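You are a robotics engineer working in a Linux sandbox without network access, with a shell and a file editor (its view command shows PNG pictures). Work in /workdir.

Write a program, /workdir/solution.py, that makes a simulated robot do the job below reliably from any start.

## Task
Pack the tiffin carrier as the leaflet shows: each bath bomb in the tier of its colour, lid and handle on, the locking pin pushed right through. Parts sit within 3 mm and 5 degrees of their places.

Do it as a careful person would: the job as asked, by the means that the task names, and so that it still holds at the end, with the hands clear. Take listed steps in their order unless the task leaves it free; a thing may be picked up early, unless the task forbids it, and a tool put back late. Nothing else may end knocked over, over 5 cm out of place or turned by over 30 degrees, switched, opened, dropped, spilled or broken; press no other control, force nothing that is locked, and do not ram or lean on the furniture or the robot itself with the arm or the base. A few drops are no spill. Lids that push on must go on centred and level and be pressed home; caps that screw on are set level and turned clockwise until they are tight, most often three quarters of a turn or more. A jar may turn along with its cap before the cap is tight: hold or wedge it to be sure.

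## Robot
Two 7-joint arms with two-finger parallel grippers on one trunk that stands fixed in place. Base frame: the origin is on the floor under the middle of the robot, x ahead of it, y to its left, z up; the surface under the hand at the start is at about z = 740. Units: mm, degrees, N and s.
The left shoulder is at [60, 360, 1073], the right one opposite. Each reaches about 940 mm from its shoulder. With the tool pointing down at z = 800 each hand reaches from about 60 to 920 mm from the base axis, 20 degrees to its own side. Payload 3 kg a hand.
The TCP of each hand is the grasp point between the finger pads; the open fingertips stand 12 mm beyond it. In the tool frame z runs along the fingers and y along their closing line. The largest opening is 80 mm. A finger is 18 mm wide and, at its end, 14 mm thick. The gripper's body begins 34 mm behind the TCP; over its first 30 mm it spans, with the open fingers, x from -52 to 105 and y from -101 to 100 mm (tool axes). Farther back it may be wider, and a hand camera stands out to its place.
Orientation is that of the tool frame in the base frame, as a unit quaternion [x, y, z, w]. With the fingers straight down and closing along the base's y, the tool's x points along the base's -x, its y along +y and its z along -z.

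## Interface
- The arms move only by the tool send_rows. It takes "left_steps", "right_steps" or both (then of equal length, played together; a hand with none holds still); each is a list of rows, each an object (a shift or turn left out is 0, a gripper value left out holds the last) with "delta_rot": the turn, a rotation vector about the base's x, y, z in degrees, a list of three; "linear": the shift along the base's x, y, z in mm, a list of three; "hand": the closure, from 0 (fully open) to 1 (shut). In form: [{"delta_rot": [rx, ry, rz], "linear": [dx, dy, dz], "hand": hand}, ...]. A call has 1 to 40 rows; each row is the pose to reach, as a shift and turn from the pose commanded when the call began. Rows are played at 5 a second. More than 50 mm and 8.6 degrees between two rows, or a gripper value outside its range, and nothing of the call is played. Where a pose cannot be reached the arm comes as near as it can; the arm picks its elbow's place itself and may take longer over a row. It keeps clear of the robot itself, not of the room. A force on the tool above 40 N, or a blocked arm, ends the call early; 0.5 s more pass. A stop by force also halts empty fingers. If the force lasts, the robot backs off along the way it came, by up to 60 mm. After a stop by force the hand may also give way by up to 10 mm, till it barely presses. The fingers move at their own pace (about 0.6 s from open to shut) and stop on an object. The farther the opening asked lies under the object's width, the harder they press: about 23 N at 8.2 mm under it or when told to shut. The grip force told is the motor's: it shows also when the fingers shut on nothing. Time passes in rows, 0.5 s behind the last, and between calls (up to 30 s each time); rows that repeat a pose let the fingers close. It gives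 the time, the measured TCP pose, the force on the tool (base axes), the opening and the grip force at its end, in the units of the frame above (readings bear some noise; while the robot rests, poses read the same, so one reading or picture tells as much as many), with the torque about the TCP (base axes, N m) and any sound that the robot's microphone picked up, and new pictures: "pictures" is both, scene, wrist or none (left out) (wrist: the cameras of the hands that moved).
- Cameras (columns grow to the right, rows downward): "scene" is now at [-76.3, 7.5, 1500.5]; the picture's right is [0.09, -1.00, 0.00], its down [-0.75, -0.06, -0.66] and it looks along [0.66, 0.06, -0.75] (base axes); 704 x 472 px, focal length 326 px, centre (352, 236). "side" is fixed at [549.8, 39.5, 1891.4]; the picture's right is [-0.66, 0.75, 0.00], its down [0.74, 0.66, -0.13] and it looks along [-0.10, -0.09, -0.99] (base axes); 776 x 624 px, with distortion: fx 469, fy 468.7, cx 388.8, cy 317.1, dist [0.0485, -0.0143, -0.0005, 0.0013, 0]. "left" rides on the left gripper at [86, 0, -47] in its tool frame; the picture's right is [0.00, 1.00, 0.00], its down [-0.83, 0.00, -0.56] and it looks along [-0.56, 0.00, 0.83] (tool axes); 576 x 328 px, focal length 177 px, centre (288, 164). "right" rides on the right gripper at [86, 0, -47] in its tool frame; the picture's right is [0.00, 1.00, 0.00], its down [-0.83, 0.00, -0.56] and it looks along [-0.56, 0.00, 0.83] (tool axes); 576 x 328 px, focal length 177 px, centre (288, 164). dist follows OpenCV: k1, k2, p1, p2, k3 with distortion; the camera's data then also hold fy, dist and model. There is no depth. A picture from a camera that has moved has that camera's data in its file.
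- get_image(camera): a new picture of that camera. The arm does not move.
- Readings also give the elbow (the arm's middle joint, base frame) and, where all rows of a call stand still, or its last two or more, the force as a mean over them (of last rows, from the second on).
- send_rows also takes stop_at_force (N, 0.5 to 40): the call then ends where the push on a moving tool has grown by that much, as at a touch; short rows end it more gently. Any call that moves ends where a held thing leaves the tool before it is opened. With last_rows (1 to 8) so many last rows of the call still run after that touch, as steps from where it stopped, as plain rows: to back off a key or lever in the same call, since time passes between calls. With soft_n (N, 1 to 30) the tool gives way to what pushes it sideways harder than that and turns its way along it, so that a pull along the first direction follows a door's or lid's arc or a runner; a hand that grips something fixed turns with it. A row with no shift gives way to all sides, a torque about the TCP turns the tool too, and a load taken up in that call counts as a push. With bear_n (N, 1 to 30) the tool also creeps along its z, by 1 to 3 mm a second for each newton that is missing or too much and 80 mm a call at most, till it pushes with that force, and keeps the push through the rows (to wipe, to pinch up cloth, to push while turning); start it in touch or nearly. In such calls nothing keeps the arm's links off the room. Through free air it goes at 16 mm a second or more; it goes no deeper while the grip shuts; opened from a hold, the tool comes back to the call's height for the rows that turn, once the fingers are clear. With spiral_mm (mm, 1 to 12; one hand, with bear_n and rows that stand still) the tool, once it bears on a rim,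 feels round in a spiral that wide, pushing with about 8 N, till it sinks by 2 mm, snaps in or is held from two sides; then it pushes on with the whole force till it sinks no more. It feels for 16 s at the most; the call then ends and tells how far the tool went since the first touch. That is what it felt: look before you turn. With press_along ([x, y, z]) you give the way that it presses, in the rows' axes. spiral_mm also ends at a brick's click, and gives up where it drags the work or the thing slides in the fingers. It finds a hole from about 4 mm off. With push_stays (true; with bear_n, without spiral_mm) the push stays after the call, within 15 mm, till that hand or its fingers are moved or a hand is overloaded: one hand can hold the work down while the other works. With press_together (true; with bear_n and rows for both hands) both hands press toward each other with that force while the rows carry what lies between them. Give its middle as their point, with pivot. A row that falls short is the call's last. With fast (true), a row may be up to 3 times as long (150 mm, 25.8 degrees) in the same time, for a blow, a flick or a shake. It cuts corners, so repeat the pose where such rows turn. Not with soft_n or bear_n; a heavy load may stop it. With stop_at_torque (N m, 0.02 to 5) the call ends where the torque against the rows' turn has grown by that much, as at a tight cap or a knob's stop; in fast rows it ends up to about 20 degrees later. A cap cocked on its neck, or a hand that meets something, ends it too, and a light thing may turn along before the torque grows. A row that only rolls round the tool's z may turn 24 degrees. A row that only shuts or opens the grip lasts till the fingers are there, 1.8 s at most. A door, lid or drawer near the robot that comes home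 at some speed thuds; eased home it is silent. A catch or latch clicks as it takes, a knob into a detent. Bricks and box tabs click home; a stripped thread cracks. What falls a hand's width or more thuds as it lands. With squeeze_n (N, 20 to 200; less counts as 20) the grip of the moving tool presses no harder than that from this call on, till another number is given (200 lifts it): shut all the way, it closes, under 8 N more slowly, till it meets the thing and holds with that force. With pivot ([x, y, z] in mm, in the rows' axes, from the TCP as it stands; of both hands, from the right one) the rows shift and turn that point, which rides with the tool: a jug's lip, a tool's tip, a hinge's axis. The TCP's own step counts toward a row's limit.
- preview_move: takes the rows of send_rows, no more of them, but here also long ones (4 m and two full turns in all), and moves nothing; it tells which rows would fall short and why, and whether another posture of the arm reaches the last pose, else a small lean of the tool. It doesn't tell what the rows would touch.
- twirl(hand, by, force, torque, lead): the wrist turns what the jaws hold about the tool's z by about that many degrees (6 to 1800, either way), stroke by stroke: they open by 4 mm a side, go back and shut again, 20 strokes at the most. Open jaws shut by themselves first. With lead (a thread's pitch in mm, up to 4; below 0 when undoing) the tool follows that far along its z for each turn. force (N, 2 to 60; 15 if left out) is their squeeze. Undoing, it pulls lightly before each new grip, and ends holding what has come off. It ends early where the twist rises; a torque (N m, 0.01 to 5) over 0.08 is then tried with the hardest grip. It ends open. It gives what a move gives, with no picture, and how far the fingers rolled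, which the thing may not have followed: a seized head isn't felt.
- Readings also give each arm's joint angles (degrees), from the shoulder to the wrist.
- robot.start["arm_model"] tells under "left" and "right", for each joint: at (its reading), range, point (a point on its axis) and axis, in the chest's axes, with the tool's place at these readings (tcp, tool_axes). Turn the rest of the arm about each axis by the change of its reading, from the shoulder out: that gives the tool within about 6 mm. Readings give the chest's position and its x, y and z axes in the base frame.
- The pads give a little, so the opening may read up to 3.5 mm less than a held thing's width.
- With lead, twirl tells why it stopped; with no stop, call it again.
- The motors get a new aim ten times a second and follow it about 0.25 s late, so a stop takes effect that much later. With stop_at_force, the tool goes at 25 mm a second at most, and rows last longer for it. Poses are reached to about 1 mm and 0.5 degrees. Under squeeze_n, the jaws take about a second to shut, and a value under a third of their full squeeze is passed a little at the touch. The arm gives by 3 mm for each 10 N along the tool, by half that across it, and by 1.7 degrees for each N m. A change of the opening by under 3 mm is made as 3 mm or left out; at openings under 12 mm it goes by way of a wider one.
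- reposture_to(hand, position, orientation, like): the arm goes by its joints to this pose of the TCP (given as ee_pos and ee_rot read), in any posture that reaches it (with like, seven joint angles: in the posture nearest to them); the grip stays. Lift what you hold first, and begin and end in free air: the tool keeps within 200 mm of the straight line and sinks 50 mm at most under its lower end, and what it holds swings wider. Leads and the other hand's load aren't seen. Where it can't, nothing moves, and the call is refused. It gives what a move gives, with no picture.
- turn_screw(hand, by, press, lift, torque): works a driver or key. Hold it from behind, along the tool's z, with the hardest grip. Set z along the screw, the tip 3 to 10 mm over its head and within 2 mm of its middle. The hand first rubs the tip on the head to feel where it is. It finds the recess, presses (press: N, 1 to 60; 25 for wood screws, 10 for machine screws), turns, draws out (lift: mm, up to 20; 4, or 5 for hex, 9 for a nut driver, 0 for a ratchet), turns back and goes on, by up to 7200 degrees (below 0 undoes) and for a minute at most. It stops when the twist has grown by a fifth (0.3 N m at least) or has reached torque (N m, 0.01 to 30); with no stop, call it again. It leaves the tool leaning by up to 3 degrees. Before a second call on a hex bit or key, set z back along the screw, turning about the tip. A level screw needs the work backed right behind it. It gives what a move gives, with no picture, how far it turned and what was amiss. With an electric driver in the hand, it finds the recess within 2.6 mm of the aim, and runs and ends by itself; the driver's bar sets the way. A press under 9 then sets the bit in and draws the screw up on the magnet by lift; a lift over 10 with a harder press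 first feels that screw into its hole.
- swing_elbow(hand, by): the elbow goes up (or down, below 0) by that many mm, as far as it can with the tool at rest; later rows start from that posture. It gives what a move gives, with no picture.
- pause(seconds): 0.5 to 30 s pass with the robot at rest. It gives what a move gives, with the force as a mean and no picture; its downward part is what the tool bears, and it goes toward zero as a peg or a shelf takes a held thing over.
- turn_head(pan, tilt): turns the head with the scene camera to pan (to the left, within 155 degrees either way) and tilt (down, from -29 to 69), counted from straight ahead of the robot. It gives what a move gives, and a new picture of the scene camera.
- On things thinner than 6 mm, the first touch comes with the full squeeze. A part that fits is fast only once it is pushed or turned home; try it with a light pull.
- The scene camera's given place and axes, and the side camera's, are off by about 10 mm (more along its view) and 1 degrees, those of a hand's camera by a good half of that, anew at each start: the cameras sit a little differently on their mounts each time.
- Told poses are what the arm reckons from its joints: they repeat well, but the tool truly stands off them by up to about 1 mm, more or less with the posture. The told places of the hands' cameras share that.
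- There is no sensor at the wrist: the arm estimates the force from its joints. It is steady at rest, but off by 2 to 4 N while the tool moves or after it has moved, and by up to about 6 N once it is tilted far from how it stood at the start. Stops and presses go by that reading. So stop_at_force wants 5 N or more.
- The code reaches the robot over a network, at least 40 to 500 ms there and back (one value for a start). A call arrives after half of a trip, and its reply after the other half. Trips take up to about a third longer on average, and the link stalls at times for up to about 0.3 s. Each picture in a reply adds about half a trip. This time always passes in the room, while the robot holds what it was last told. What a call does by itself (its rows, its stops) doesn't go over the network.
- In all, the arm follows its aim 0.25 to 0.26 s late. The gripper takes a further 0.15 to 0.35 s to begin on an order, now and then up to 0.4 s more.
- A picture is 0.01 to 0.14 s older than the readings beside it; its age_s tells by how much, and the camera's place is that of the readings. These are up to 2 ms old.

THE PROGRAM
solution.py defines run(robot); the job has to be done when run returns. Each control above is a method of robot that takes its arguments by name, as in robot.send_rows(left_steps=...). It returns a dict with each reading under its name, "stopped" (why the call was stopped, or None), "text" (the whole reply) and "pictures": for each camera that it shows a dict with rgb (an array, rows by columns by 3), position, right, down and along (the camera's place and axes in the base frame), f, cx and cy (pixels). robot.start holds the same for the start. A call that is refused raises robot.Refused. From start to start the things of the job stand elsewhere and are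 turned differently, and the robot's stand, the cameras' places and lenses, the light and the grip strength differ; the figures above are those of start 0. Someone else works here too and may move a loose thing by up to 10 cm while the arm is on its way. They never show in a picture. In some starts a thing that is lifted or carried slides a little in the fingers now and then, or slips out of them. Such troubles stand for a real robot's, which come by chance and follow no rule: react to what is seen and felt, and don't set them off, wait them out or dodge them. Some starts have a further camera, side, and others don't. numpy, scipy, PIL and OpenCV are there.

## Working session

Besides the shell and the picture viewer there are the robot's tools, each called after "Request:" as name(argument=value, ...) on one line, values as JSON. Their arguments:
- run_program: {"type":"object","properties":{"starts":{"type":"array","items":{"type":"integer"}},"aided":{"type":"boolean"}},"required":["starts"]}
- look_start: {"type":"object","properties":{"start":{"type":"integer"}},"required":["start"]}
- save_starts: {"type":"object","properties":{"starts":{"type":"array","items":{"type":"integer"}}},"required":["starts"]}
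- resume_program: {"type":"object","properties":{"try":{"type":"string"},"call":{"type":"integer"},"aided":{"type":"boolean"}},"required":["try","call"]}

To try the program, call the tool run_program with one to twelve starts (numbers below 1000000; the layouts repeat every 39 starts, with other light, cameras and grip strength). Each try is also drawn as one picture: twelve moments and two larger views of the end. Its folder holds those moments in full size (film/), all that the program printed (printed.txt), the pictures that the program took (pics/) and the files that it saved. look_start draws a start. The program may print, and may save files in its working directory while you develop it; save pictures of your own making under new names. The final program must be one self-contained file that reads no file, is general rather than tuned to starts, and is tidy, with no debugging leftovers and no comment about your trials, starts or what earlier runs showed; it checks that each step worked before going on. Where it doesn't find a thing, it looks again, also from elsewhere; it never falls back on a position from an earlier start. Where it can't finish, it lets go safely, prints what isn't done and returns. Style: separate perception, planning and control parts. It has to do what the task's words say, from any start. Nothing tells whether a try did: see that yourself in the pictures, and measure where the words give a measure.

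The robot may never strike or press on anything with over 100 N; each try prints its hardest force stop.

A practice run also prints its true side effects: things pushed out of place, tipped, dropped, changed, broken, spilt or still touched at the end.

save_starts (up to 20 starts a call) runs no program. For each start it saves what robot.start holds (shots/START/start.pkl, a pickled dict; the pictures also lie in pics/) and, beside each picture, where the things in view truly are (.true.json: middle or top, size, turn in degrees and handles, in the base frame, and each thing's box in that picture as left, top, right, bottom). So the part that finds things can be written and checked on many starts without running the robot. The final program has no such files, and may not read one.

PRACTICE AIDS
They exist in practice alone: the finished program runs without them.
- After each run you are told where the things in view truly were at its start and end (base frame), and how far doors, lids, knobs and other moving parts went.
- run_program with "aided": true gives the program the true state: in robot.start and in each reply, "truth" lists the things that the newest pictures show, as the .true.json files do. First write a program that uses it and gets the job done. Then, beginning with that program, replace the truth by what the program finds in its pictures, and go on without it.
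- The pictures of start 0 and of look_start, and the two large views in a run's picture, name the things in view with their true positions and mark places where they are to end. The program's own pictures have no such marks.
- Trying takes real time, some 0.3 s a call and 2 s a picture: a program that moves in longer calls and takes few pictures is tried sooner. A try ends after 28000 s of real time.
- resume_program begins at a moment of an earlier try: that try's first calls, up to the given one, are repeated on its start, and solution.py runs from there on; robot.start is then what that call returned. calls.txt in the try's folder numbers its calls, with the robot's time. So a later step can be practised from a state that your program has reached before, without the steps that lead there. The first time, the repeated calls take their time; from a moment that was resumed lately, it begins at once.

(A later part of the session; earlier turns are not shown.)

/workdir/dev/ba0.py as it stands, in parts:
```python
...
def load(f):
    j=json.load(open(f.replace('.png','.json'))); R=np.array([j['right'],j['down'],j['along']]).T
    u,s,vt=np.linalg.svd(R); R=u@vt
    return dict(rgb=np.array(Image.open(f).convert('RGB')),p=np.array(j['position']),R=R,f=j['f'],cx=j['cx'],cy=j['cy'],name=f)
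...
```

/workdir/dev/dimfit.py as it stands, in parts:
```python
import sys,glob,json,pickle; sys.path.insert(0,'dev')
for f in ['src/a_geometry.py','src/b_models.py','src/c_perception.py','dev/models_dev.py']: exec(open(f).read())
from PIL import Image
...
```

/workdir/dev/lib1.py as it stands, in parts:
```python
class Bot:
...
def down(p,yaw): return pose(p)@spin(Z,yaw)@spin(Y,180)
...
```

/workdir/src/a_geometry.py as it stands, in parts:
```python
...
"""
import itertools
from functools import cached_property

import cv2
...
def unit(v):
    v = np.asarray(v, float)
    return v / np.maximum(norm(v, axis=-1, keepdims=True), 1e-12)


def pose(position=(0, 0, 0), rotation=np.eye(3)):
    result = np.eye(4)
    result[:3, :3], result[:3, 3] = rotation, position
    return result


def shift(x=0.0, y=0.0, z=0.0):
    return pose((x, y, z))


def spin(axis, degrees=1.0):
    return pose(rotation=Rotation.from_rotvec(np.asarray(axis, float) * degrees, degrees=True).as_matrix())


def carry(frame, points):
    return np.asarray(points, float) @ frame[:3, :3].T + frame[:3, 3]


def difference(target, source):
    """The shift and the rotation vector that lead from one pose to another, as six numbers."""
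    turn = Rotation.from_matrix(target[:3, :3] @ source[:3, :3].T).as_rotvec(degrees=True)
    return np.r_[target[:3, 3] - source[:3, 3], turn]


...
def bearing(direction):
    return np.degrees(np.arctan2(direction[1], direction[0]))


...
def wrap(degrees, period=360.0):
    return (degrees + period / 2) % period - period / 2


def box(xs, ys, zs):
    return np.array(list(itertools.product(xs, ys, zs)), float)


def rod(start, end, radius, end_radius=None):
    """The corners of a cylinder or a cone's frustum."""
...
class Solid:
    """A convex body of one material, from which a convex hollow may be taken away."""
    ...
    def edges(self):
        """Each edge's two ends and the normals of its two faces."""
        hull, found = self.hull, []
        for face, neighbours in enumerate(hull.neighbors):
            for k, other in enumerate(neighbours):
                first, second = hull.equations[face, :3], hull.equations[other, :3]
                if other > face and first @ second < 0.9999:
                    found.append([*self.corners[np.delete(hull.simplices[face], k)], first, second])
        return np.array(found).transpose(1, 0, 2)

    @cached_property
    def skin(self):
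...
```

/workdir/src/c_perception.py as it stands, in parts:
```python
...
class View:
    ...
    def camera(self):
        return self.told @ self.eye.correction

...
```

View /workdir/dev/m0.png

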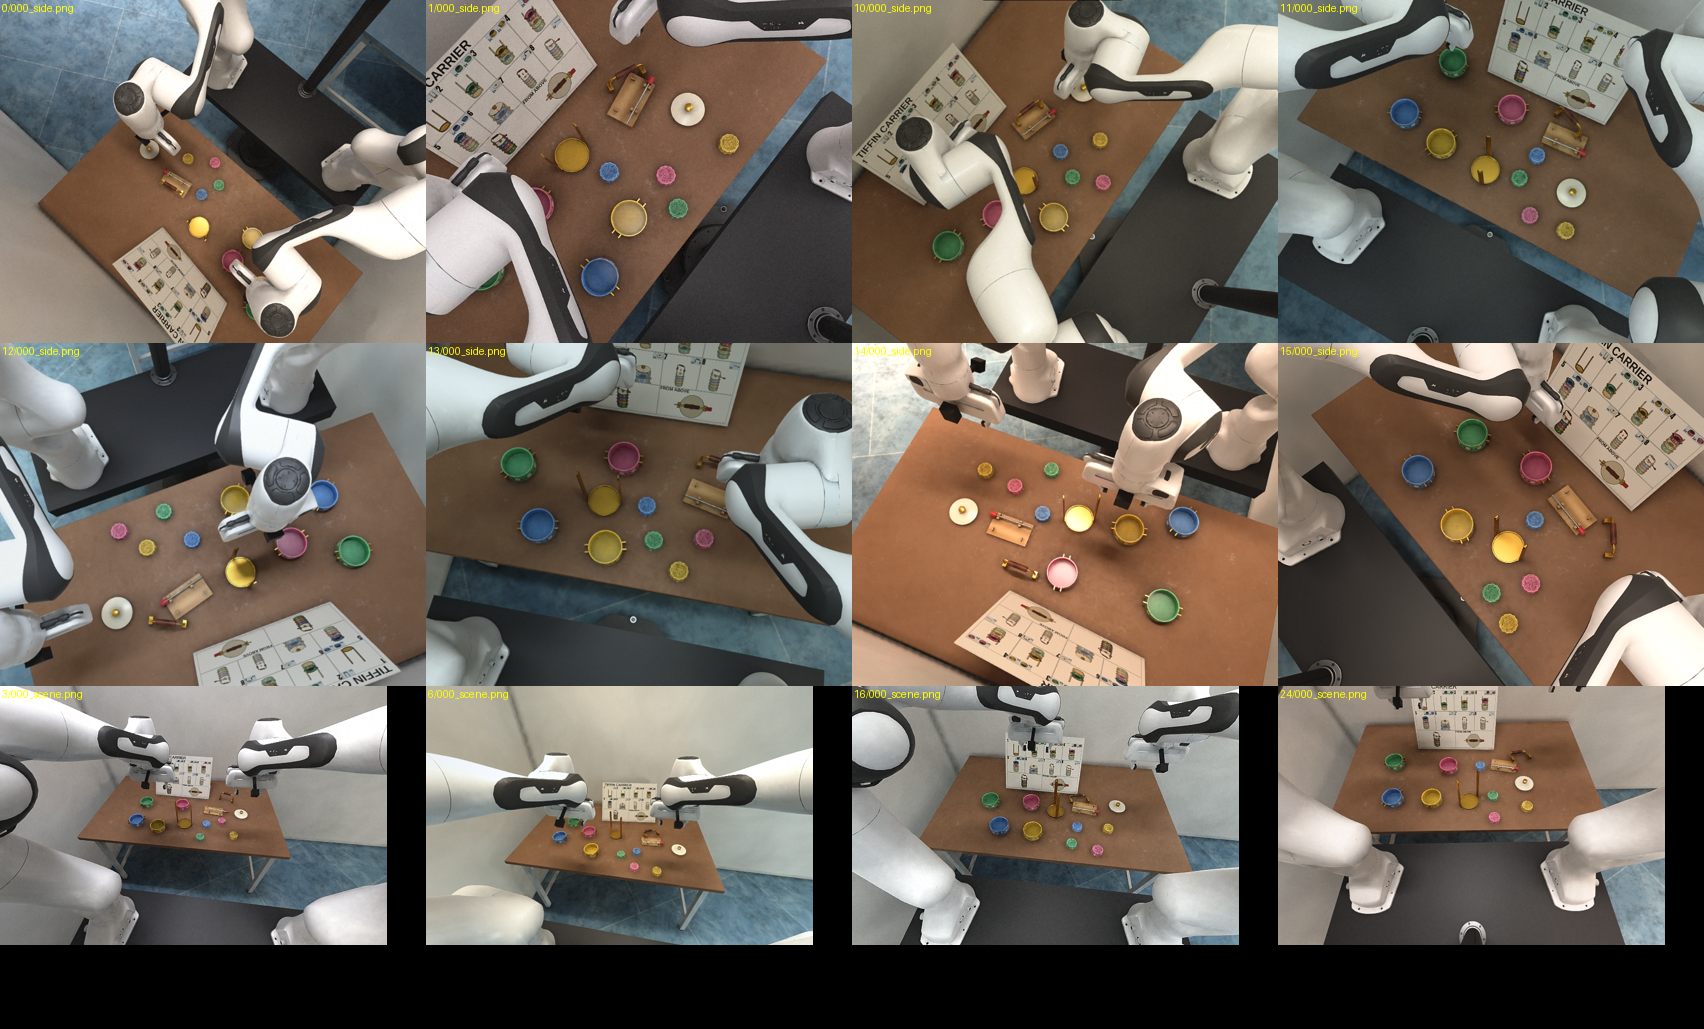

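```bash
cd /workdir; python3 - <<'EOF'
s=open('src/a_geometry.py').read()
s=s.replace('''                if other > face and first @ second < 0.9999:
                    found.append([*self.corners[np.delete(hull.simplices[face], k)], first, second])
''','''                if other > face and first @ second < 0.9999:
                    start, end = self.corners[np.delete(hull.simplices[face], k)]
                    stops = np.linspace(start, end, int(norm(end - start) / 15) + 2)
                    found += [[a, b, first, second] for a, b in zip(stops, stops[1:])]
''').replace('"""Each edge\'s two ends and the normals of its two faces."""','"""The edges in short pieces: each piece\'s two ends and the normals of its two faces."""')
s=s.replace('import itertools\nfrom functools','import itertools\nfrom collections import namedtuple\nfrom functools').replace('import cached_property','import cached_property, lru_cache')
open('src/a_geometry.py','w').write(s)
EOF
cat > src/b_models.py <<'EOF'

# ======================================================================================
# Models of the parts and of the hands
# ======================================================================================

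TABLE = 740.0
COLOURS = ("green", "yellow", "pink", "blue")  # the leaflet's order, from the bottom up
HANDS = ("left", "right")
DOWN = spin(Y, 180)  # the tool, pointing straight down
FINGER_REACH = 12.0  # of the fingertips beyond the TCP

# Heights above each part's own underside.
TIER_FLOOR, TIER_RIM, TIER_FOOT, LUG_BOTTOM = 7.0, 38.0, 4.0, 22.5
FRAME_RIM, UPRIGHT_TOP, UPRIGHT_HOLE = 9.8, 187.7, 177.5
SOCKET_WINDOW, GRIP_AXIS = 12.5, 67.3
BOMB_TOP = 22.0
# Along the pin, whose origin is where the head meets the shaft.
SOCKET_FACE, SHAFT = 53.0, 119.0

Grasp = namedtuple("Grasp", "tool width opening release cost")
Grasp.__doc__ = "The tool's pose on a part, the part's width there, the openings before and after, and a handicap."


class Thing:
    """A rigid thing. Its pose is told in its parent: the base frame (None), a hand (its name) or another thing."""

    def __init__(self, name, solids, stances=(np.eye(4),), symmetry=360, grasps=()):
        self.name, self.solids, self.grasps = name, solids, grasps
        self.stances = stances  # the ways it may lie about, each as its pose over a point of the table
        self.symmetry = symmetry  # the least turn about the vertical that leaves it looking the same; 0 if round
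        self.pose = self.parent = None

    def __repr__(self):
        return self.name

    @property
    def lineage(self):
        """The thing itself, what it rests on or hangs in, and so on outward."""
        return [self] + (self.parent.lineage if isinstance(self.parent, Thing) else [self.parent])

    @property
    def known(self):
        return all(thing.pose is not None for thing in self.lineage[:-1])

    @property
    def holder(self):
        return self.lineage[-1]

    def parent_pose(self, tools):
        if isinstance(self.parent, Thing):
            return self.parent.placed(tools)
        return np.eye(4) if self.parent is None else tools[self.parent]

    def placed(self, tools):
        """Its pose in the base frame, with the hands at the given poses."""
        return self.parent_pose(tools) @ self.pose

    def put(self, placed, parent, tools):
        self.parent = parent
        self.pose = inv(self.parent_pose(tools)) @ placed

    @cached_property
    def corners(self):
        return np.vstack([solid.corners for solid in self.solids])

    @cached_property
    def cloud(self):
        return np.vstack([solid.surface for solid in self.solids])


def mirrored(material, corners, axes="x"):
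    """The solid and its mirror images across the named axes."""
    signs = [(1, -1) if axis in axes else (1,) for axis in "xyz"]
    return [Solid(material, corners * sign) for sign in itertools.product(*signs)]


def disc(bottom, top, radius, top_radius=None):
    return rod(Z * bottom, Z * top, radius, top_radius)


def from_above(point, yaw=0, tilt=0):
    """The tool at a point, turned about the vertical, and tilted about its closing line toward its camera."""
    return pose(point) @ spin(Z, yaw) @ spin(Y, -tilt) @ DOWN


def make_bomb(colour):
    # Only its top is gripped, for the fingers have little room inside the tier.
    grasps = [Grasp(from_above(Z * (BOMB_TOP - 7 + FINGER_REACH), yaw), 47.3, 62, 52, 0) for yaw in range(0, 360, 20)]
    return Thing(f"{colour} bath bomb", [Solid(colour, disc(0, 20.5, 25, 23.6))], symmetry=0, grasps=grasps)


def make_tier(colour):
    cup = Solid(colour, disc(TIER_FOOT, TIER_RIM, 44), hollow=disc(TIER_FLOOR, 60, 40.8))
    lug = np.vstack([box((42.6, 54), (7.8, 11.1), (LUG_BOTTOM + 4, 34)), box((42.6, 54), (10.7, 11.1), (LUG_BOTTOM,))])
    # The wall is pinched between the lugs, with the fingertips above the bath bomb.
    grasps = [Grasp(from_above((0, side * 42.2, TIER_RIM - 7 + FINGER_REACH), yaw), 3.5, 16, 10, 0)
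              for side in (1, -1) for yaw in (0, 180)]
    solids = [cup, Solid(colour, disc(0, TIER_FOOT, 39.5)), *mirrored("brass", lug, "xy")]
    return Thing(f"{colour} tier", solids, symmetry=180, grasps=grasps)


def make_frame():
    base = Solid("brass", disc(0, FRAME_RIM, 44), hollow=disc(4, 20, 40.8))
    upright = np.vstack([box((45.8, 49.2), (-6.6, 6.6), (0, 182)), box((46, 49), (-3.8, 3.8), (UPRIGHT_TOP,))])
    return Thing("frame", [base, *mirrored("brass", upright)], symmetry=180)


def make_lid():
    dome = Solid("white", np.vstack([disc(TIER_FOOT, 6.7, 44), disc(6.7, 14, 30, 12)]))
    solids = [dome, Solid("white", disc(0, TIER_FOOT, 39.5)), Solid("brass", disc(14, 28, 10))]
    grasps = [Grasp(from_above(Z * 29.5, yaw), 19, 36, 30, 0) for yaw in range(0, 360, 20)]
    return Thing("lid", solids, symmetry=0, grasps=grasps)


def make_handle():
    solids = [Solid("grip", rod((-27.5, 0, GRIP_AXIS), (27.5, 0, GRIP_AXIS), 7.7))]
    solids += mirrored("brass", box((42, SOCKET_FACE), (-10.4, 10.4), (0, 27.1)))
    bend = [(32 + 15.5 * np.cos(a), 0, GRIP_AXIS - 15.5 * (1 - np.sin(a))) for a in np.radians([0, 30, 60, 90])]
    bow = [(47.5, 0, 27.1), *bend, (26.5, 0, GRIP_AXIS)]
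    for start, end in zip(bow, bow[1:]):
        solids += mirrored("brass", rod(start, end, 2.8))
    grasps = [Grasp(from_above(Z * (GRIP_AXIS + 2), yaw, tilt), 14.5, 36, 30, abs(tilt) / 20)
              for yaw in (0, 180) for tilt in (0, -15, 15, -30, 30)]
    # A handle that lies on its side is taken slantwise by a socket, so that the same grip can set it upright.
    grasps += [Grasp(from_above((side * 47.5, 0, 20), yaw, tilt) @ shift(z=-3), 10, 24, 18, 4)
               for side in (1, -1) for yaw in (90, -90) for tilt in (-55, -45, -35, 35, 45, 55)]
    lying = [shift(0, side * 35, 10.4) @ spin(X, side * 92.5) for side in (1, -1)]
    return Thing("handle", solids, stances=[np.eye(4), shift(z=8), lying[0]], symmetry=360, grasps=grasps)


def make_pin():
    solids = [Solid("red", rod(X * -19.5, X * 0, 6.9)), Solid("steel", rod(X * 0, X * (SHAFT - 5), 2.3)),
              Solid("steel", rod(X * (SHAFT - 5), X * SHAFT, 2.3, 1.1))]
    grasps = [Grasp(from_above((-13 - lift * 0.3, 0, lift), yaw, tilt if yaw == 0 else -tilt), 13, 28, 24,
                    lift / 4 + abs(tilt - 30) / 15)
              for lift in (3, 6, 9.5) for yaw in (0, 180) for tilt in (20, 25, 30, 35, 45)]
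    return Thing("locking pin", solids, stances=[shift(z=22.1), shift(z=6.6) @ spin(Y, 2.2)], grasps=grasps)


def make_rest():
    blocks = [box((x - 4, x + 4), (-33, -13), (8, 24)) for x in (-30, 45)]
    return Thing("handle rest", [Solid("wood", corners) for corners in [box((-65, 65), (-37.5, 37.5), (0, 8)), *blocks]])


def make_leaflet():
    sheet = np.vstack([box((-210, 210), (0, 4), (0,)), box((-210, 210), (152, 156), (266,))])
    return Thing("leaflet", [Solid("paper", sheet)])


@lru_cache(None)
def fingers(opening):
    tip = box((-9, 9), (0, 13.2), (-7, FINGER_REACH))
    root = np.vstack([box((-9, 9), (0, 14), (-7,)), box((-10.5, 10.5), (0, 26.5), (-36, -20))])
    return [solid for corners in (tip, root) for solid in mirrored("hand", corners + Y * opening / 2, "y")]


PALM = [Solid("hand", corners) for corners in (
    np.vstack([box((-18, 18), (-103, 103), (-34,)), box((-31, 31), (-103, 103), (-100, -92))]),  # body
    box((-52, -20), (-16, 16), (-85, -45)),  # connector
    np.vstack([box((74, 93), (-14, 14), (-48,)), box((74, 108), (-14, 14), (-83, -66))]),  # camera
    np.vstack([box((25,), (-10, 10), (-108, -85)), box((85,), (-10, 10), (-85, -62))]),  # its stalk
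    np.vstack([disc(-160, -100, 45), box((-30, 30), (-97, 60), (-150, -112))]),  # flange
    disc(-295, -160, 46))]  # wrist


def hand_solids(opening):
    return fingers(round(opening)) + PALM

EOF
cat > src/d_kinematics.py <<'EOF'

# ======================================================================================
# Planning
# ======================================================================================

class Kinematics:
    """One arm's geometry. It is solved with the elbow straight up, which leaves one posture for each pose."""

    FREE = [0, 1, 3, 4, 5]

    def __init__(self, model, chest):
        self.readings, self.ranges = np.array(model["at"]), np.array(model["range"])
        self.points, self.axes = carry(chest, model["point"]), unit(model["axis"]) @ chest[:3, :3].T
        self.tool = chest @ pose(model["tcp"], Rotation.from_matrix(np.transpose(model["tool_axes"])).as_matrix())
        # Well short of the stretched elbow and of the straight or flipped wrist.
        self.usable = np.column_stack([np.maximum(self.ranges[:, 0] + 8, (-130, -80, -9, 35, -105, 12, -360)),
                                       np.minimum(self.ranges[:, 1] - 8, (130, 85, 9, 180, 105, 150, 360))])

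    def forward(self, joints):
        """For each row of joint angles: the tool's pose, and each joint's place and axis."""
        turn, offset = np.tile(np.eye(3), (len(joints), 1, 1)), np.zeros((len(joints), 3))
        points, axes = [], []
        for point, axis, change in zip(self.points, self.axes, (joints - self.readings).T):
            points.append(turn @ point + offset)
            axes.append(turn @ axis)
            turn = turn @ Rotation.from_rotvec(np.outer(change, axis), degrees=True).as_matrix()
            offset = points[-1] - turn @ point
        frames = np.tile(np.eye(4), (len(joints), 1, 1))
        frames[:, :3, :3], frames[:, :3, 3] = turn, offset
        return frames @ self.tool, np.stack(points, 1), np.stack(axes, 1)

    def solve(self, targets):
        """The joint angles for each tool pose, and the strain: 0 at ease, rising near a limit, infinite beyond."""
        targets = np.array(targets)
        joints = np.tile([0.0, 15, 0, 105, 0, 60, 0], (len(targets), 1))
        joints[:, 0] = bearing((targets[:, :3, 3] - self.points[0]).T) * self.axes[0, 2]
        for _ in range(14):
            tools, points, axes = self.forward(joints)
            error = np.hstack([targets[:, :3, 3] - tools[:, :3, 3], 200 * (targets[:, :3, 2] - tools[:, :3, 2])])
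            slopes = np.radians(np.dstack([np.cross(axes, tools[:, None, :3, 3] - points),
                                           200 * np.cross(axes, tools[:, None, :3, 2])]))[:, self.FREE]
            step = np.linalg.solve(slopes @ slopes.transpose(0, 2, 1) + 0.01 * np.eye(5), slopes @ error[..., None])[..., 0]
            joints[:, self.FREE] += step / np.maximum(1, np.abs(step).max(1, keepdims=True) / 20)
        have, want = tools[:, :3, 0], targets[:, :3, 0]
        roll = np.degrees(np.arctan2((np.cross(have, want) * axes[:, 6]).sum(1), (have * want).sum(1)))
        joints[:, 6] = wrap(roll - self.ranges[6].mean()) + self.ranges[6].mean()
        margins = np.minimum(joints - self.usable[:, 0], self.usable[:, 1] - joints)
        strain = (np.clip(1 - np.delete(margins, 2, 1) / 35, 0, 1) ** 2).sum(1) * 4
        return joints, np.where((norm(error, axis=1) < 1) & (margins > 0).all(1), strain, np.inf)

    def spheres(self, joints):
        """Balls around the links, as centres and radii. The first ones cover the column and the upper arm."""
        tools, points, _ = self.forward(np.atleast_2d(joints))
        shoulder, elbow, wrist = points[:, 0], points[:, 3], points[:, 4]
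        centres = [shoulder - Z * drop for drop in (280, 190, 100)]
        centres += [shoulder + (elbow - shoulder) * t for t in (0, 0.33, 0.66, 1)]
        centres += [elbow + (wrist - elbow) * t for t in (0.2, 0.4, 0.6, 0.8, 1)]
        hand = [(0, 0, -255, 55), (0, 0, -195, 55), (0, 0, -130, 55), (0, -65, -130, 42), (0, 0, -65, 55),
                (0, 72, -65, 46), (0, -72, -65, 46), (88, 0, -66, 30), (0, 28, -10, 34), (0, -28, -10, 34)]
        centres += [tools[:, :3] @ (*ball[:3], 1) for ball in hand]
        return np.stack(centres, 1), np.array([85] * 7 + [72] * 5 + [ball[3] for ball in hand])


def leg(start, end, step=35.0, winding=0):
    """Poses along the straight way. It turns about the vertical the short way round, or with winding the long way."""
    *_, z, w = Rotation.from_matrix(end[:3, :3] @ start[:3, :3].T).as_quat()
    yaw = wrap(np.degrees(2 * np.arctan2(z, w)))
    yaw -= 360 * winding * np.sign(yaw)
    lean, way = difference(spin(Z, -yaw) @ end, start)[3:], end[:3, 3] - start[:3, 3]
    count = int(max(norm(way) / step, (abs(yaw) + norm(lean)) / 8)) + 1
    return [pose(start[:3, 3] + way * t, (spin(Z, yaw * t) @ spin(lean, t) @ start)[:3, :3])
            for t in np.arange(1, count + 1) / count]

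EOF
cat > dev/t_reach.py <<'EOF'
import pickle,json,glob,time
for f in ['src/a_geometry.py','src/b_models.py','src/d_kinematics.py']: exec(open(f).read())
np.set_printoptions(suppress=True,precision=1,linewidth=200)
st=pickle.load(open('shots/0/start.pkl','rb'))
K={h:Kinematics(st['arm_model'][h],pose(st['chest position'],np.transpose(st['chest axes']))) for h in HANDS}
for h in HANDS:
    print(K[h].solve([pose(st[h+'_ee_pos'],Rotation.from_quat(st[h+'_ee_rot']).as_matrix())]),st[h+'_joint angles'])
for x in range(740,900,20): print(x,K['left'].solve([from_above((x,315,800))]),K['left'].solve([from_above((x,315,1000))]))
t=time.time();K['left'].solve([from_above((500,300,800))]*1000);print(time.time()-t);t=time.time();K['left'].solve([from_above((500,300,800))]*5);print(time.time()-t)
for s in range(39):
    T={}
    for f in glob.glob(f'shots/{s}/pics/*.true.json'):
        for t in json.load(open(f))['things']: T[t['name']]=t
    def r(n,z):
        if n not in T: return '?'
        return ''.join(h[0].upper() for h in HANDS if np.isfinite(K[h].solve([from_above((*T[n]['centre'][:2],z),y) for y in(0,180)])[1]).any()) or '-'
    print(s,[r(c+' bath bomb',830)+'>'+r(c+' tier',830) for c in COLOURS],r('tiffin frame',1000),r('tiffin lid',800),r('tiffin handle',850),r('locking pin',800))
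EOF
python3 dev/t_reach.py
```

```text
(array([[  6.9,   5.3,   0. , 116.3,   0.1,  58.3,   6.9]]), array([0.])) [4.6, 5.4, 2.3, 116.3, -0.2, 58.3, 7.1]
(array([[ 13.7, -18.9,   0. , 137.6,   0. ,  61.3,  13.8]]), array([0.1])) [6.2, -19.0, 7.0, 137.5, 2.6, 61.4, 11.6]
740 (array([[ 3.8, 44.1,  0. , 94.8, -0. , 41. ,  3.8]]), array([0.1])) (array([[ 3.8, 26.9,  0. , 91.5, -0. , 61.6,  3.8]]), array([0.]))
760 (array([[ 3.7, 47.3,  0. , 88.9, -0. , 43.8,  3.7]]), array([0.])) (array([[ 3.7, 30.8,  0. , 85.4, -0. , 63.8,  3.7]]), array([0.]))
780 (array([[ 3.6, 50.7,  0. , 82.4, -0. , 46.9,  3.6]]), array([0.])) (array([[ 3.6, 34.9,  0. , 78.6, -0. , 66.4,  3.6]]), array([0.]))
800 (array([[ 3.5, 54.6,  0. , 75.1, -0. , 50.3,  3.5]]), array([0.1])) (array([[ 3.5, 39.6,  0. , 70.9, -0. , 69.5,  3.5]]), array([0.]))
820 (array([[ 3.4, 59.1,  0. , 66.6, -0. , 54.3,  3.4]]), array([0.3])) (array([[ 3.4, 45. ,  0. , 61.6, -0. , 73.4,  3.4]]), array([0.2]))
840 (array([[ 3.3, 64.9,  0. , 55.8, -0. , 59.3,  3.3]]), array([1.4])) (array([[ 3.3, 52.4,  0. , 48.8, -0. , 78.8,  3.3]]), array([1.5]))
860 (array([[ 3.2, 75. ,  0. , 37.2, -0. , 67.9,  3.2]]), array([5.6])) (array([[ 3.2, 70.4,  0. , 16.3, -0. , 93. ,  3.2]]), array([inf]))
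880 (array([[ 3.2, 77.9,  0. , 31.5, -0. , 70.3,  3.1]]), array([inf])) (array([[ 3.2, 66. ,  0. , 25. , -0. , 88.2,  3.1]]), array([inf]))
0.049852609634399414
0.0036211013793945312
0 ['LR>L', 'LR>LR', 'LR>L', 'LR>L'] LR R LR LR
1 ['LR>L', 'L>LR', 'LR>LR', 'LR>R'] LR L LR LR
2 ['LR>L', 'LR>R', 'LR>LR', 'LR>R'] LR R LR LR
3 ['LR>L', 'LR>L', 'LR>L', 'LR>L'] LR R - R
4 ['LR>L', 'L>R', 'LR>LR', 'LR>R'] LR R LR LR
5 ['LR>L', 'L>LR', 'LR>LR', 'LR>LR'] LR R LR LR
6 ['LR>L', 'LR>L', 'LR>L', 'LR>L'] L R R LR
7 ['LR>L', 'LR>R', 'LR>LR', 'LR>R'] LR R LR LR
8 ['LR>L', 'LR>LR', 'LR>LR', 'LR>LR'] LR R R LR
9 ['LR>L', 'LR>LR', 'LR>L', 'LR>L'] LR R LR LR
10 ['LR>L', 'LR>LR', 'L>LR', 'LR>LR'] LR R LR LR
11 ['LR>L', 'L>R', 'LR>LR', 'LR>-'] LR L LR LR
12 ['L>L', 'L>LR', 'L>LR', 'LR>LR'] LR R R LR
13 ['LR>L', 'LR>LR', 'LR>LR', 'LR>R'] LR R LR LR
14 ['LR>L', 'R>LR', 'LR>LR', 'LR>R'] LR R LR LR
15 ['L>LR', 'L>LR', 'LR>LR', 'LR>R'] LR R LR LR
16 ['LR>L', 'LR>LR', 'L>LR', 'LR>LR'] LR R LR LR
17 ['LR>L', 'LR>R', 'LR>LR', 'LR>-'] LR LR LR LR
18 ['LR>L', 'LR>LR', 'LR>LR', 'LR>L'] R LR LR LR
19 ['LR>L', 'LR>R', 'L>LR', 'LR>-'] LR LR LR LR
20 ['LR>L', 'LR>LR', 'LR>LR', 'LR>L'] LR R LR LR
21 ['LR>L', 'LR>LR', 'LR>LR', 'LR>L'] LR R R LR
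22 ['LR>L', 'LR>R', 'L>LR', 'LR>-'] LR LR LR LR
23 ['L>L', 'L>LR', 'L>LR', 'LR>LR'] LR R LR LR
24 ['LR>L', 'L>LR', 'L>LR', 'LR>R'] LR LR R LR
25 ['R>L', 'LR>LR', 'LR>L', 'LR>L'] LR LR LR LR
26 ['LR>L', 'LR>L', 'LR>L', 'LR>L'] LR LR LR LR
27 ['R>L', 'L>R', 'LR>LR', 'LR>-'] LR LR LR LR
28 ['LR>L', 'LR>R', 'LR>LR', 'LR>L'] LR LR LR LR
29 ['LR>L', 'LR>LR', 'LR>L', 'LR>L'] LR LR LR LR
30 ['LR>L', 'LR>LR', 'LR>L', 'LR>L'] LR R - R
31 ['LR>L', 'LR>LR', 'LR>L', 'LR>L'] LR LR R LR
32 ['LR>L', 'L>R', 'LR>LR', 'LR>L'] LR L LR LR
33 ['LR>L', 'L>LR', 'LR>LR', 'LR>R'] LR L LR LR
34 ['LR>L', 'L>LR', 'L>LR', 'LR>LR'] LR - LR LR
35 ['LR>L', 'LR>LR', 'LR>L', 'LR>LR'] LR R R R
36 ['LR>L', 'LR>LR', 'L>LR', 'LR>R'] LR - R LR
37 ['LR>L', 'LR>LR', 'LR>L', 'LR>L'] LR LR LR LR
38 ['LR>L', 'LR>LR', 'LR>L', 'LR>L'] LR R R LR
```

```bash
cd /workdir; cat > dev/t_r2.py <<'EOF'
exec(open('dev/t_reach.py').read().split('for x in range(740')[0])
for z in (770,830,900,1000):
  for r in (240,270,300,330,360,400): print(z,r,*K['left'].solve([from_above((60+r,360,z))]))
for s in range(39):
    T={}
    for f in glob.glob(f'shots/{s}/pics/*.true.json'):
        for t in json.load(open(f))['things']: T[t['name']]=t
    o=[]
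    for n,t in T.items():
        d=[norm(np.array(t['centre'][:2])-(60,y)) for y in(360,-360)]
        if min(d)<350 : o.append((n,t['centre'][:2],np.round(d)))
    print(s,o)
EOF
python3 dev/t_r2.py
```

```text
(array([[  6.9,   5.3,   0. , 116.3,   0.1,  58.3,   6.9]]), array([0.])) [4.6, 5.4, 2.3, 116.3, -0.2, 58.3, 7.1]
(array([[ 13.7, -18.9,   0. , 137.6,   0. ,  61.3,  13.8]]), array([0.1])) [6.2, -19.0, 7.0, 137.5, 2.6, 61.4, 11.6]
770 240 [[  0.   10.2   0.  179.8   0.   -9.9  -0. ]] [inf]
770 270 [[  0.   10.9   0.  175.2   0.   -6.1  -0. ]] [inf]
770 300 [[  0.1  12.2   0.  170.5   0.1  -2.7  -0.1]] [inf]
770 330 [[ -0.1  13.8   0.  165.6  -0.3   0.6   0.2]] [inf]
770 360 [[  0.   15.7   0.  160.6  -0.1   3.7   0.1]] [inf]
770 400 [[  0.   18.5   0.  153.7  -0.    7.7   0. ]] [inf]
830 240 [[  0.  -14.4   0.  184.   -0.   10.5   0. ]] [inf]
830 270 [[  0.   -9.7   0.  178.7  -0.   10.9   0. ]] [inf]
830 300 [[  0.   -5.5   0.  173.6  -0.   12.    0. ]] [inf]
830 330 [[  0.   -1.8   0.  168.4  -0.   13.4   0. ]] [inf]
830 360 [[  0.    1.8   0.  163.1  -0.   15.1   0. ]] [6.7]
830 400 [[  0.    6.4   0.  156.   -0.   17.6   0. ]] [4.9]
900 240 [[  0.  -40.5   0.  184.    0.   36.4  -0. ]] [inf]
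900 270 [[  0.  -31.5   0.  178.8   0.   32.7  -0. ]] [inf]
900 300 [[  0.  -24.3   0.  173.6  -0.   30.7  -0. ]] [inf]
900 330 [[  0.  -18.3   0.  168.4  -0.   29.9  -0. ]] [inf]
900 360 [[  0.  -12.9   0.  163.1  -0.   29.7  -0. ]] [4.3]
900 400 [[  0.   -6.5   0.  156.   -0.   30.4  -0. ]] [2.9]
1000 240 [[  0.  -58.8   0.  175.7   0.   63.1  -0. ]] [inf]
1000 270 [[  0.  -49.6   0.  171.6   0.   58.   -0. ]] [inf]
1000 300 [[  0.  -41.5   0.  167.3   0.   54.3  -0. ]] [inf]
1000 330 [[  0.  -34.4   0.  162.7   0.   51.7  -0. ]] [3.3]
1000 360 [[  0.  -27.9   0.  157.9   0.   50.   -0. ]] [2.4]
1000 400 [[  0.  -20.1   0.  151.3  -0.   48.8  -0. ]] [1.3]
0 []
1 [('yellow bath bomb', [288.0, -210.0], array([614., 273.])), ('blue tier', [333.0, 251.0], array([294., 669.]))]
2 [('yellow tier', [355.0, 231.0], array([322., 661.])), ('blue tier', [357.0, 370.0], array([297., 788.]))]
3 []
4 [('yellow tier', [353.0, 204.0], array([332., 636.])), ('yellow bath bomb', [290.0, -161.0], array([570., 304.])), ('blue tier', [314.0, 400.0], array([257., 801.]))]
5 [('yellow bath bomb', [360.0, -296.0], array([721., 307.]))]
6 []
7 [('yellow tier', [316.0, 167.0], array([321., 586.])), ('blue tier', [321.0, 357.0], array([261., 763.]))]
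8 []
9 []
10 [('yellow bath bomb', [374.0, -214.0], array([654., 346.])), ('pink bath bomb', [286.0, -103.0], array([515., 342.]))]
11 [('yellow tier', [361.0, 238.0], array([325., 669.])), ('yellow bath bomb', [300.0, -219.0], array([627., 278.])), ('pink bath bomb', [291.0, -105.0], array([519., 344.])), ('blue tier', [394.0, 387.0], array([335., 818.]))]
12 [('green bath bomb', [295.0, -160.0], array([571., 309.])), ('yellow bath bomb', [383.0, -244.0], array([685., 343.])), ('pink bath bomb', [304.0, -306.0], array([709., 250.]))]
13 [('blue tier', [383.0, 272.0], array([335., 710.]))]
14 [('green bath bomb', [350.0, -167.0], array([602., 348.])), ('blue tier', [370.0, 275.0], array([321., 707.]))]
15 [('green bath bomb', [287.0, -116.0], array([527., 333.])), ('yellow bath bomb', [270.0, -202.0], array([600., 263.])), ('blue tier', [351.0, 277.0], array([303., 700.]))]
16 [('pink bath bomb', [335.0, -195.0], array([619., 321.]))]
17 [('yellow tier', [370.0, 284.0], array([319., 715.])), ('blue tier', [383.0, 423.0], array([329., 847.]))]
18 [('tiffin frame', [297.0, 216.0], array([277., 623.])), ('yellow bath bomb', [295.0, -107.0], array([523., 345.]))]
19 [('yellow tier', [354.0, 222.0], array([325., 652.])), ('pink bath bomb', [337.0, -196.0], array([621., 322.])), ('blue tier', [339.0, 450.0], array([293., 857.]))]
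20 [('blue tier', [398.0, 426.0], array([344., 856.]))]
21 []
22 [('green bath bomb', [294.0, 108.0], array([344., 523.])), ('yellow tier', [318.0, 270.0], array([273., 681.])), ('pink bath bomb', [275.0, -105.0], array([512., 334.])), ('blue tier', [391.0, 417.0], array([336., 845.]))]
23 [('green bath bomb', [302.0, -121.0], array([538., 340.])), ('yellow bath bomb', [301.0, -340.0], array([740., 242.])), ('pink bath bomb', [290.0, -257.0], array([658., 252.]))]
24 [('yellow bath bomb', [328.0, -253.0], array([669., 289.])), ('pink bath bomb', [273.0, -101.0], array([508., 335.])), ('blue tier', [379.0, 361.0], array([319., 788.]))]
25 [('green bath bomb', [327.0, 151.0], array([339., 577.]))]
26 []
27 [('green bath bomb', [289.0, 108.0], array([341., 521.])), ('yellow tier', [354.0, 249.0], array([314., 676.])), ('yellow bath bomb', [298.0, -200.0], array([608., 287.])), ('blue tier', [350.0, 400.0], array([293., 813.]))]
28 [('tiffin frame', [307.0, 119.0], array([345., 539.])), ('yellow tier', [362.0, 265.0], array([317., 694.]))]
29 []
30 []
31 []
32 [('yellow tier', [353.0, 276.0], array([305., 700.])), ('yellow bath bomb', [339.0, -234.0], array([656., 306.]))]
33 [('yellow bath bomb', [285.0, -302.0], array([699., 232.])), ('blue tier', [378.0, 311.0], array([322., 743.]))]
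34 [('yellow bath bomb', [274.0, -341.0], array([733., 215.])), ('pink bath bomb', [268.0, -123.0], array([526., 315.])), ('blue tier', [408.0, 340.0], array([349., 782.]))]
35 []
36 [('pink bath bomb', [362.0, -204.0], array([640., 340.])), ('blue tier', [385.0, 307.0], array([329., 742.]))]
37 []
38 []
```

```bash
cd /workdir; python3 - <<'EOF'
s=open('src/d_kinematics.py').read()
s=s.replace('''    """One arm's geometry. It is solved with the elbow straight up, which leaves one posture for each pose."""

    FREE = [0, 1, 3, 4, 5]
''','''    """One arm's geometry. Of the postures that reach a pose it takes the one with the least twist in the arm."""

    TWISTS = np.array([0, 0, 2, 0, 1, 0]) * 1e-3
''')
s=s.replace('''        # Well short of the stretched elbow and of the straight or flipped wrist.
        self.usable = np.column_stack([np.maximum(self.ranges[:, 0] + 8, (-130, -80, -9, 35, -105, 12, -360)),
                                       np.minimum(self.ranges[:, 1] - 8, (130, 85, 9, 180, 105, 150, 360))])
''','''        # Short of the joints' stops, of the stretched elbow and of a flipped wrist.
        self.usable = np.column_stack([np.maximum(self.ranges[:, 0] + 10, (-130, -80, -70, 38, -100, -360, -360)),
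                                       np.minimum(self.ranges[:, 1] - 4, (130, 85, 70, 360, 100, 150, 109))])
''')
s=s.replace('''[:, self.FREE]
            step = np.linalg.solve(slopes @ slopes.transpose(0, 2, 1) + 0.01 * np.eye(5), slopes @ error[..., None])[..., 0]
            joints[:, self.FREE] += step''','''[:, :6]
            stiffness = slopes @ slopes.transpose(0, 2, 1) + np.diag(self.TWISTS + 1e-3)
            step = np.linalg.solve(stiffness, slopes @ error[..., None] - (self.TWISTS * joints[:, :6])[..., None])[..., 0]
            joints[:, :6] += step''')
s=s.replace("strain = (np.clip(1 - np.delete(margins, 2, 1) / 35, 0, 1) ** 2).sum(1) * 4","strain = 4 * (np.clip(1 - margins / (30, 25, 40, 20, 50, 20, 35), 0, 1) ** 2).sum(1)").replace("range(14)","range(20)")
open('src/d_kinematics.py','w').write(s)
EOF
cat > dev/e6.py <<'EOF'
def run(robot):
    b=Bot(robot); st=robot.start; h='left'
    K=Kinematics(st['arm_model'][h],pose(st['chest position'],np.transpose(st['chest axes'])))
    def go(T,**k):
        b.go(h,T,**k); print('    real',b.last[h+'_joint angles'],'mine',*[x.round(1) for x in K.solve([T])],b.last['left_elbow'])
    r=robot.get_image(camera='left'); print([k for k in r])
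    go(down((480,360,1000),0)); go(down((420,360,790),0))
    for r in (330,300,280,260,240): go(down((60+r,360,790),0))
    go(down((360,360,790),0)); go(down((360,360,850),0)); go(down((360,360,1000),0)); go(down((360,360,790),180-10)); go(down((360,360,790),60));go(down((390,360,790),0))
    go(pose((390,360,790))@spin(X,4)@DOWN); go(pose((390,360,790))@spin(X,-15)@DOWN); go(pose((330,360,790))@spin(Y,15)@DOWN); go(down((400,360,900),0))
    go(down((500,0,1000),0)); go(pose((500,0,1000))@spin(X,45)@DOWN); go(down((500,0,1000),0)); go(down((500,300,1000),0))
    b.last=robot.swing_elbow(hand=h,by=200); print(b.last['text'][:300],b.last['left_joint angles'],b.last['left_elbow'])
    T=down((600,300,1000),0); go(T)
    for d in ((.3,0,0),(.3,0,0),(.3,0,0),(-.3,0,0),(-.3,0,0),(0,.5,0),(0,.5,0),(0,-.5,0),(0,0,.3),(0,0,.3),(0,0,-.3),(0,0,-.3),(0,0,0)):
        T=pose(d)@T; b.go(h,T,hold=1)
    print(robot.preview_move(left_steps=[{'linear':[-300,60,-200]},{'linear':[-330,60,-200]}])['text'])
    go(down((870,300,800+150),0));go(down((900,300,800+150),0)); go(down((600,300,1000),0))
EOF
cat src/a_geometry.py src/b_models.py src/d_kinematics.py dev/lib1.py dev/e6.py | sed 's/go(down((870,300,800+150),0));go(down((900,300,800+150),0));/go(down((600,-150,1100),0)) if 0 else 0;/; s/go(down((360,360,790),180-10)); //' > solution.py
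```

```text
(no output)
```

Request:
run_program(starts=[3])

```text
start 3: the program ran to its end; ended at 55 s after 38 calls; force stops 1, the hardest at 40 N; side effects: none; picture: runs/008_start3/film.png
truly, at the start (base frame, mm): tiffin frame middle [597.0, 156.0, 834.0], turned -102.0 degrees; green tier middle [761.0, 459.0, 759.0], turned -23.0 degrees; green bath bomb middle [493.0, 47.0, 751.0], turned -82.0 degrees; yellow tier middle [544.0, 318.0, 759.0], turned -7.0 degrees; yellow bath bomb middle [527.0, -151.0, 751.0], turned 117.0 degrees; pink tier middle [762.0, 197.0, 759.0], turned 149.0 degrees; pink bath bomb middle [639.0, -82.0, 751.0], turned -65.0 degrees; blue tier middle [578.0, 467.0, 759.0], turned -62.0 degrees; blue bath bomb middle [600.0, 15.0, 751.0], turned 96.0 degrees; tiffin lid middle [725.0, -215.0, 755.0], turned -138.0 degrees; tiffin handle middle [862.0, -119.0, 778.0], turned 72.0 degrees; locking pin middle [741.0, -66.0, 753.0], turned -96.0 degrees; handle rest middle [736.0, -28.0, 752.0], turned -96.0 degrees
truly, at the end (base frame, mm): tiffin frame middle [597.0, 156.0, 834.0], turned -102.0 degrees; green tier middle [761.0, 459.0, 759.0], turned -23.0 degrees; green bath bomb middle [493.0, 47.0, 751.0], turned -82.0 degrees; yellow tier middle [544.0, 318.0, 759.0], turned -7.0 degrees; yellow bath bomb middle [527.0, -151.0, 751.0], turned 117.0 degrees; pink tier middle [762.0, 197.0, 759.0], turned 149.0 degrees; pink bath bomb middle [639.0, -82.0, 751.0], turned -65.0 degrees; blue tier middle [578.0, 467.0, 759.0], turned -62.0 degrees; blue bath bomb middle [600.0, 15.0, 751.0], turned 96.0 degrees; tiffin lid middle [725.0, -215.0, 755.0], turned -138.0 degrees; tiffin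 handle middle [862.0, -119.0, 778.0], turned 72.0 degrees; locking pin middle [741.0, -66.0, 753.0], turned -96.0 degrees; leaflet middle [971.0, 218.0, 873.0], turned -93.0 degrees; handle rest middle [736.0, -28.0, 752.0], turned -96.0 degrees
-0.2  -0.5  -0.7  -0.69  0.    0.23] F [0.3, 0.8, -0.9] 79.9 []
    real [127.9, 23.3, -121.1, 142.7, 26.0, 52.8, -11.6] mine [[  7.8 -12.3  -0.  143.7   0.   48.6   7.8]] [0.] [63.0, 249.0, 1380.0]
clock: 38.7
left_ee_pos: [499.5, 299.4, 999.6]
left_ee_rot: [-0.002, 1.0, -0.005, 0.0]
left_contact_force: [0.9, 0.4, -0.5]
left_torque: [0.03, 0.06, -0.05]
left_grip_width: 79.9
left_grasp_force: 0.0
left_joint angles: [153.3, 14.8, -145.8, 143.6, 11.8, 49.3, -0.9]
left_elbow: [67.9, 312.0, 1395.9] [153.3, 14.8, -145.8, 143.6, 11.8, 49.3, -0.9] [67.9, 312.0, 1395.9]
go left [ 600.  300. 1000.] err [-0.8  -0.2  -0.6  -0.69  0.11  0.23] F [-1.1, 1.5, 0.4] 79.9 []
    real [138.6, -5.8, -131.8, 124.9, -4.7, 51.3, 9.9] mine [[  6.3   3.9   0.  124.8   0.   51.3   6.4]] [0.] [166.1, 371.0, 1381.9]
go left [ 600.3  300.  1000. ] err [-1.2  -0.2  -0.6  -0.69  0.    0.23] F [-1.1, 1.6, 0.4] 79.9 []
go left [ 600.6  300.  1000. ] err [-0.7  -0.6  -0.6  -0.69  0.    0.23] F [-0.9, 1.1, 0.8] 79.9 []
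go left [ 600.9  300.  1000. ] err [-1.   -0.6  -0.6  -0.69  0.    0.23] F [-1.0, 1.1, 0.9] 79.9 []
go left [ 600.6  300.  1000. ] err [-0.7  -0.6  -0.6  -0.69  0.    0.23] F [-1.0, 1.2, 0.9] 79.9 []
go left [ 600.3  300.  1000. ] err [-0.4  -0.6  -0.6  -0.69  0.    0.23] F [-1.0, 1.2, 0.9] 79.9 []
go left [ 600.3  300.5 1000. ] err [-0.4  -1.1  -0.6  -0.69  0.    0.23] F [-1.1, 1.2, 0.8] 79.9 []
go left [ 600.3  301.  1000. ] err [-0.3  -0.7  -0.6  -0.69  0.    0.23] F [-1.2, 1.0, 1.1] 79.9 []
go left [ 600.3  300.5 1000. ] err [-0.3  -0.2  -0.6  -0.69  0.    0.23] F [-1.0, 1.0, 1.1] 79.9 []
go left [ 600.3  300.5 1000.3] err [-0.3  -0.2  -0.9  -0.69  0.    0.23] F [-1.2, 0.9, 1.1] 79.9 []
go left [ 600.3  300.5 1000.6] err [-0.3  -0.7  -0.7  -0.69  0.    0.23] F [-0.8, 0.6, 1.0] 79.9 []
go left [ 600.3  300.5 1000.3] err [-0.3  -0.7  -0.5  -0.69  0.    0.23] F [-0.7, 0.6, 1.0] 79.9 []
go left [ 600.3  300.5 1000. ] err [-0.3  -0.7  -0.2  -0.69  0.    0.23] F [-0.9, 0.7, 1.1] 79.9 []
go left [ 600.3  300.5 1000. ] err [-0.3  -0.7  -0.2  -0.69  0.    0.23] F [-0.8, 0.6, 1.1] 79.9 []
left hand would fall short: row 2 (row 2: joint 4 at its end (1 is at the shoulder); short by 30.0 mm and 0.0 degrees; another posture of the arm reaches the last pose)
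go left [ 600.  300. 1000.] err [ 0.   -0.2  -0.2  -0.69  0.    0.23] F [-0.8, 0.6, 1.0] 79.9 []
    real [138.5, -5.9, -131.6, 124.8, -4.7, 51.4, 9.9] mine [[  6.3   3.9   0.  124.8   0.   51.3   6.4]] [0.] [165.9, 371.0, 1382.0]
```

```bash
cd /workdir; head -44 runs/008_start3/printed.txt | cut -c1-260
```

```text
['stopped', 'text', 'taken', 'pictures']
go left [ 480.  360. 1000.] err [ 0.   -0.4   0.6   0.   -0.11 -0.11] F [0.8, 0.9, 0.1] 79.9 []
    real [1.7, -16.6, -1.7, 147.9, -0.6, 48.6, 0.5] mine [[  0.  -16.5  -0.  147.9   0.   48.6   0. ]] [0.] [49.1, 362.8, 1399.2]
go left [420. 360. 790.] err [-0.2  -0.2   0.3   0.    0.   -0.11] F [-0.7, 0.2, -0.5] 79.9 []
    real [1.5, 11.0, -1.0, 161.8, 1.5, 7.2, -1.2] mine [[  0.   11.    0.  161.7   0.    7.3   0. ]] [1.4] [201.0, 358.0, 1367.9]
go left [390. 360. 790.] err [ 0.5   0.    0.2   0.   -0.11 -0.11] F [-0.5, 0.3, -0.8] 79.9 []
    real [1.4, 8.5, -0.9, 166.7, 1.6, 4.7, -1.2] mine [[  0.    8.6   0.  166.8   0.    4.6   0. ]] [2.8] [188.0, 358.0, 1372.8]
go left [360. 360. 790.] err [ 0.2   0.1   0.6   0.   -0.11 -0.11] F [-0.5, 0.5, 0.0] 79.9 []
    real [1.2, 6.2, -0.6, 171.8, 1.8, 2.0, -1.4] mine [[  0.    6.3   0.  171.8   0.    1.9   0. ]] [inf] [176.0, 359.0, 1378.1]
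go left [340. 360. 790.] err [ 0.1  -1.    0.1   0.    0.   -0.11] F [1.4, -0.2, 0.4] 79.9 []
    real [15.3, 5.5, -5.7, 173.6, 31.0, 1.1, -21.5] mine [[  0.    4.8   0.  175.1   0.    0.1   0. ]] [inf] [170.1, 338.0, 1379.9]
go left [320. 360. 790.] err [-0.1  -0.5   0.2   0.    0.   -0.11] F [0.2, 1.1, 0.4] 79.9 []
    real [32.1, 5.6, -15.0, 173.6, 57.4, 1.7, -40.3] mine [[  0.    3.5   0.  178.3  -0.   -1.8   0. ]] [inf] [164.8, 318.9, 1380.0]
go left [300. 360. 790.] err [ 0.3  -0.8   0.    0.    0.   -0.11] F [-0.4, 0.1, -0.1] 79.9 []
    real [48.5, 6.1, -26.8, 173.8, 74.5, 2.8, -52.8] mine [[  0.    2.2   0.  181.5  -0.   -3.7   0. ]] [inf] [159.0, 305.1, 1379.0]
go left [360. 360. 790.] err [ 0.1   0.4   0.3   0.    0.   -0.11] F [-0.5, 0.5, 0.7] 79.9 []
    real [49.8, 10.1, -35.0, 167.5, 54.3, 7.1, -39.0] mine [[  0.    6.3   0.  171.8   0.    1.9   0. ]] [inf] [175.0, 297.2, 1371.9]
go left [360. 360. 850.] err [-0.5  -0.8   0.1   0.    0.   -0.11] F [-0.9, -0.3, 0.5] 79.9 []
    real [114.7, 47.6, -93.6, 167.3, 75.3, 49.6, -48.6] mine [[  0.  -11.3  -0.  174.    0.   17.3   0. ]] [inf] [38.9, 116.9, 1290.2]
go left [ 360.  360. 1000.] err [-0.1  -0.6   0.2   0.    0.   -0.11] F [0.1, 0.1, 0.1] 79.9 []
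    real [126.7, 65.0, -126.2, 163.2, 49.0, 75.5, -39.5] mine [[  0.  -41.6  -0.  167.3   0.   54.3   0. ]] [3.] [-44.9, 107.0, 1251.1]
go left [360. 360. 790.] err [-0.4   0.3  -0.3  -0.06  0.1   0.16] F [-0.9, 0.2, 0.0] 79.9 []
    real [102.0, 55.1, -74.3, 163.2, 93.3, 52.3, 2.8] mine [[  0.    6.3   0.  171.8   0.    1.9  60. ]] [inf] [81.1, 77.9, 1236.0]
go left [390. 360. 790.] err [-0.2  -0.4   0.2   0.   -0.11  0.  ] F [-0.2, -0.2, 0.6] 79.9 []
    real [97.9, 58.3, -74.0, 158.4, 91.8, 54.9, -56.5] mine [[  0.    8.6   0.  166.8   0.    4.6   0. ]] [2.8] [100.1, 71.0, 1219.8]
go left [390. 360. 790.] err [-0.3  -0.2   0.4   0.01 -0.24  0.22] F [0.0, 0.3, -0.2] 79.9 []
    real [100.1, 59.9, -73.0, 158.4, 90.8, 52.6, -53.0] mine [[ 11.2   8.8 -13.7 166.1 -20.3   5.5  17.9]] [2.6] [86.9, 64.9, 1211.1]
go left [390. 360. 790.] err [-0.4   0.    0.   -0.17  0.1  -0.13] F [1.5, 1.6, 0.0] 79.9 []
    real [87.4, 52.3, -76.3, 157.7, 92.9, 64.5, -68.1] mine [[ -5.1   9.    7.9 161.2  57.   16.5 -53.1]] [1.3] [151.9, 102.0, 1251.1]
go left [330. 360. 790.] err [-0.1   0.4   0.4   0.11  0.06 -0.01] F [1.2, 0.6, -0.9] 79.9 []
    real [100.1, 57.3, -76.3, 161.1, 76.7, 63.8, -50.0] mine [[  0.    4.1   0.  168.1   0.   22.7   0. ]] [3.3] [89.9, 74.0, 1226.8]
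go left [400. 360. 900.] err [-0.3  -0.2   0.7   0.11  0.34 -0.11] F [-0.8, 0.0, -1.1] 79.9 []
    real [111.1, 60.0, -100.0, 160.2, 69.7, 65.3, -47.4] mine [[  0.  -16.5  -0.  166.7   0.   29.8   0. ]] [2.8] [40.0, 82.0, 1243.0]
go left [ 500.    0. 1000.] err [-0.1   2.9  -3.5  -1.15 -0.57 -0.11] F [-2.8, 13.6, -7.0] 79.9 []
    real [109.8, 26.1, -75.9, 119.6, 31.5, 56.7, 17.2] mine [[ 39.3   7.9   0.  119.5   0.   52.6  39.3]] [0.] [82.2, 185.0, 1347.9]
go left [ 500.    0. 1000.] err [ -0.2    3.    -3.5  -46.15  -0.39  -0.29] F [-2.8, 13.6, -6.9] 79.9 []
    real [109.8, 26.1, -75.9, 119.6, 31.5, 56.7, 17.2] mine [[ 53.2  28.6  -4.6  90.6 -26.   96.6  53.9]] [0.] [82.2, 185.0, 1347.9]
STOP stopped in row 4 (left hand): the force on the tool passed its limit at 40 N (the readings are from after the stop) (hand on the other arm); the commanded pose is now the measured one
go left [ 500.    0. 1000.] err [ -3.4   -3.4   -6.8  -10.91   0.11  -0.69] F [1.4, 0.8, -1.2] 79.9 []
    real [108.7, 20.0, -73.8, 123.5, 37.5, 50.2, 11.9] mine [[ 39.3   7.9   0.  119.5   0.   52.6  39.3]] [0.] [93.0, 212.0, 1362.1]
go left [ 500.  300. 1000.] err [-0.2  -0.5  -0.7  -0.69  0.    0.23] F [0.3, 0.8, -0.9] 79.9 []
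    real [127.9, 23.3, -121.1, 142.7, 26.0, 52.8, -11.6] mine [[  7.8 -12.3  -0.  143.7   0.   48.6   7.8]] [0.] [63.0, 249.0, 1380.0]
clock: 38.7
left_ee_pos: [499.5, 299.4, 999.6]
```

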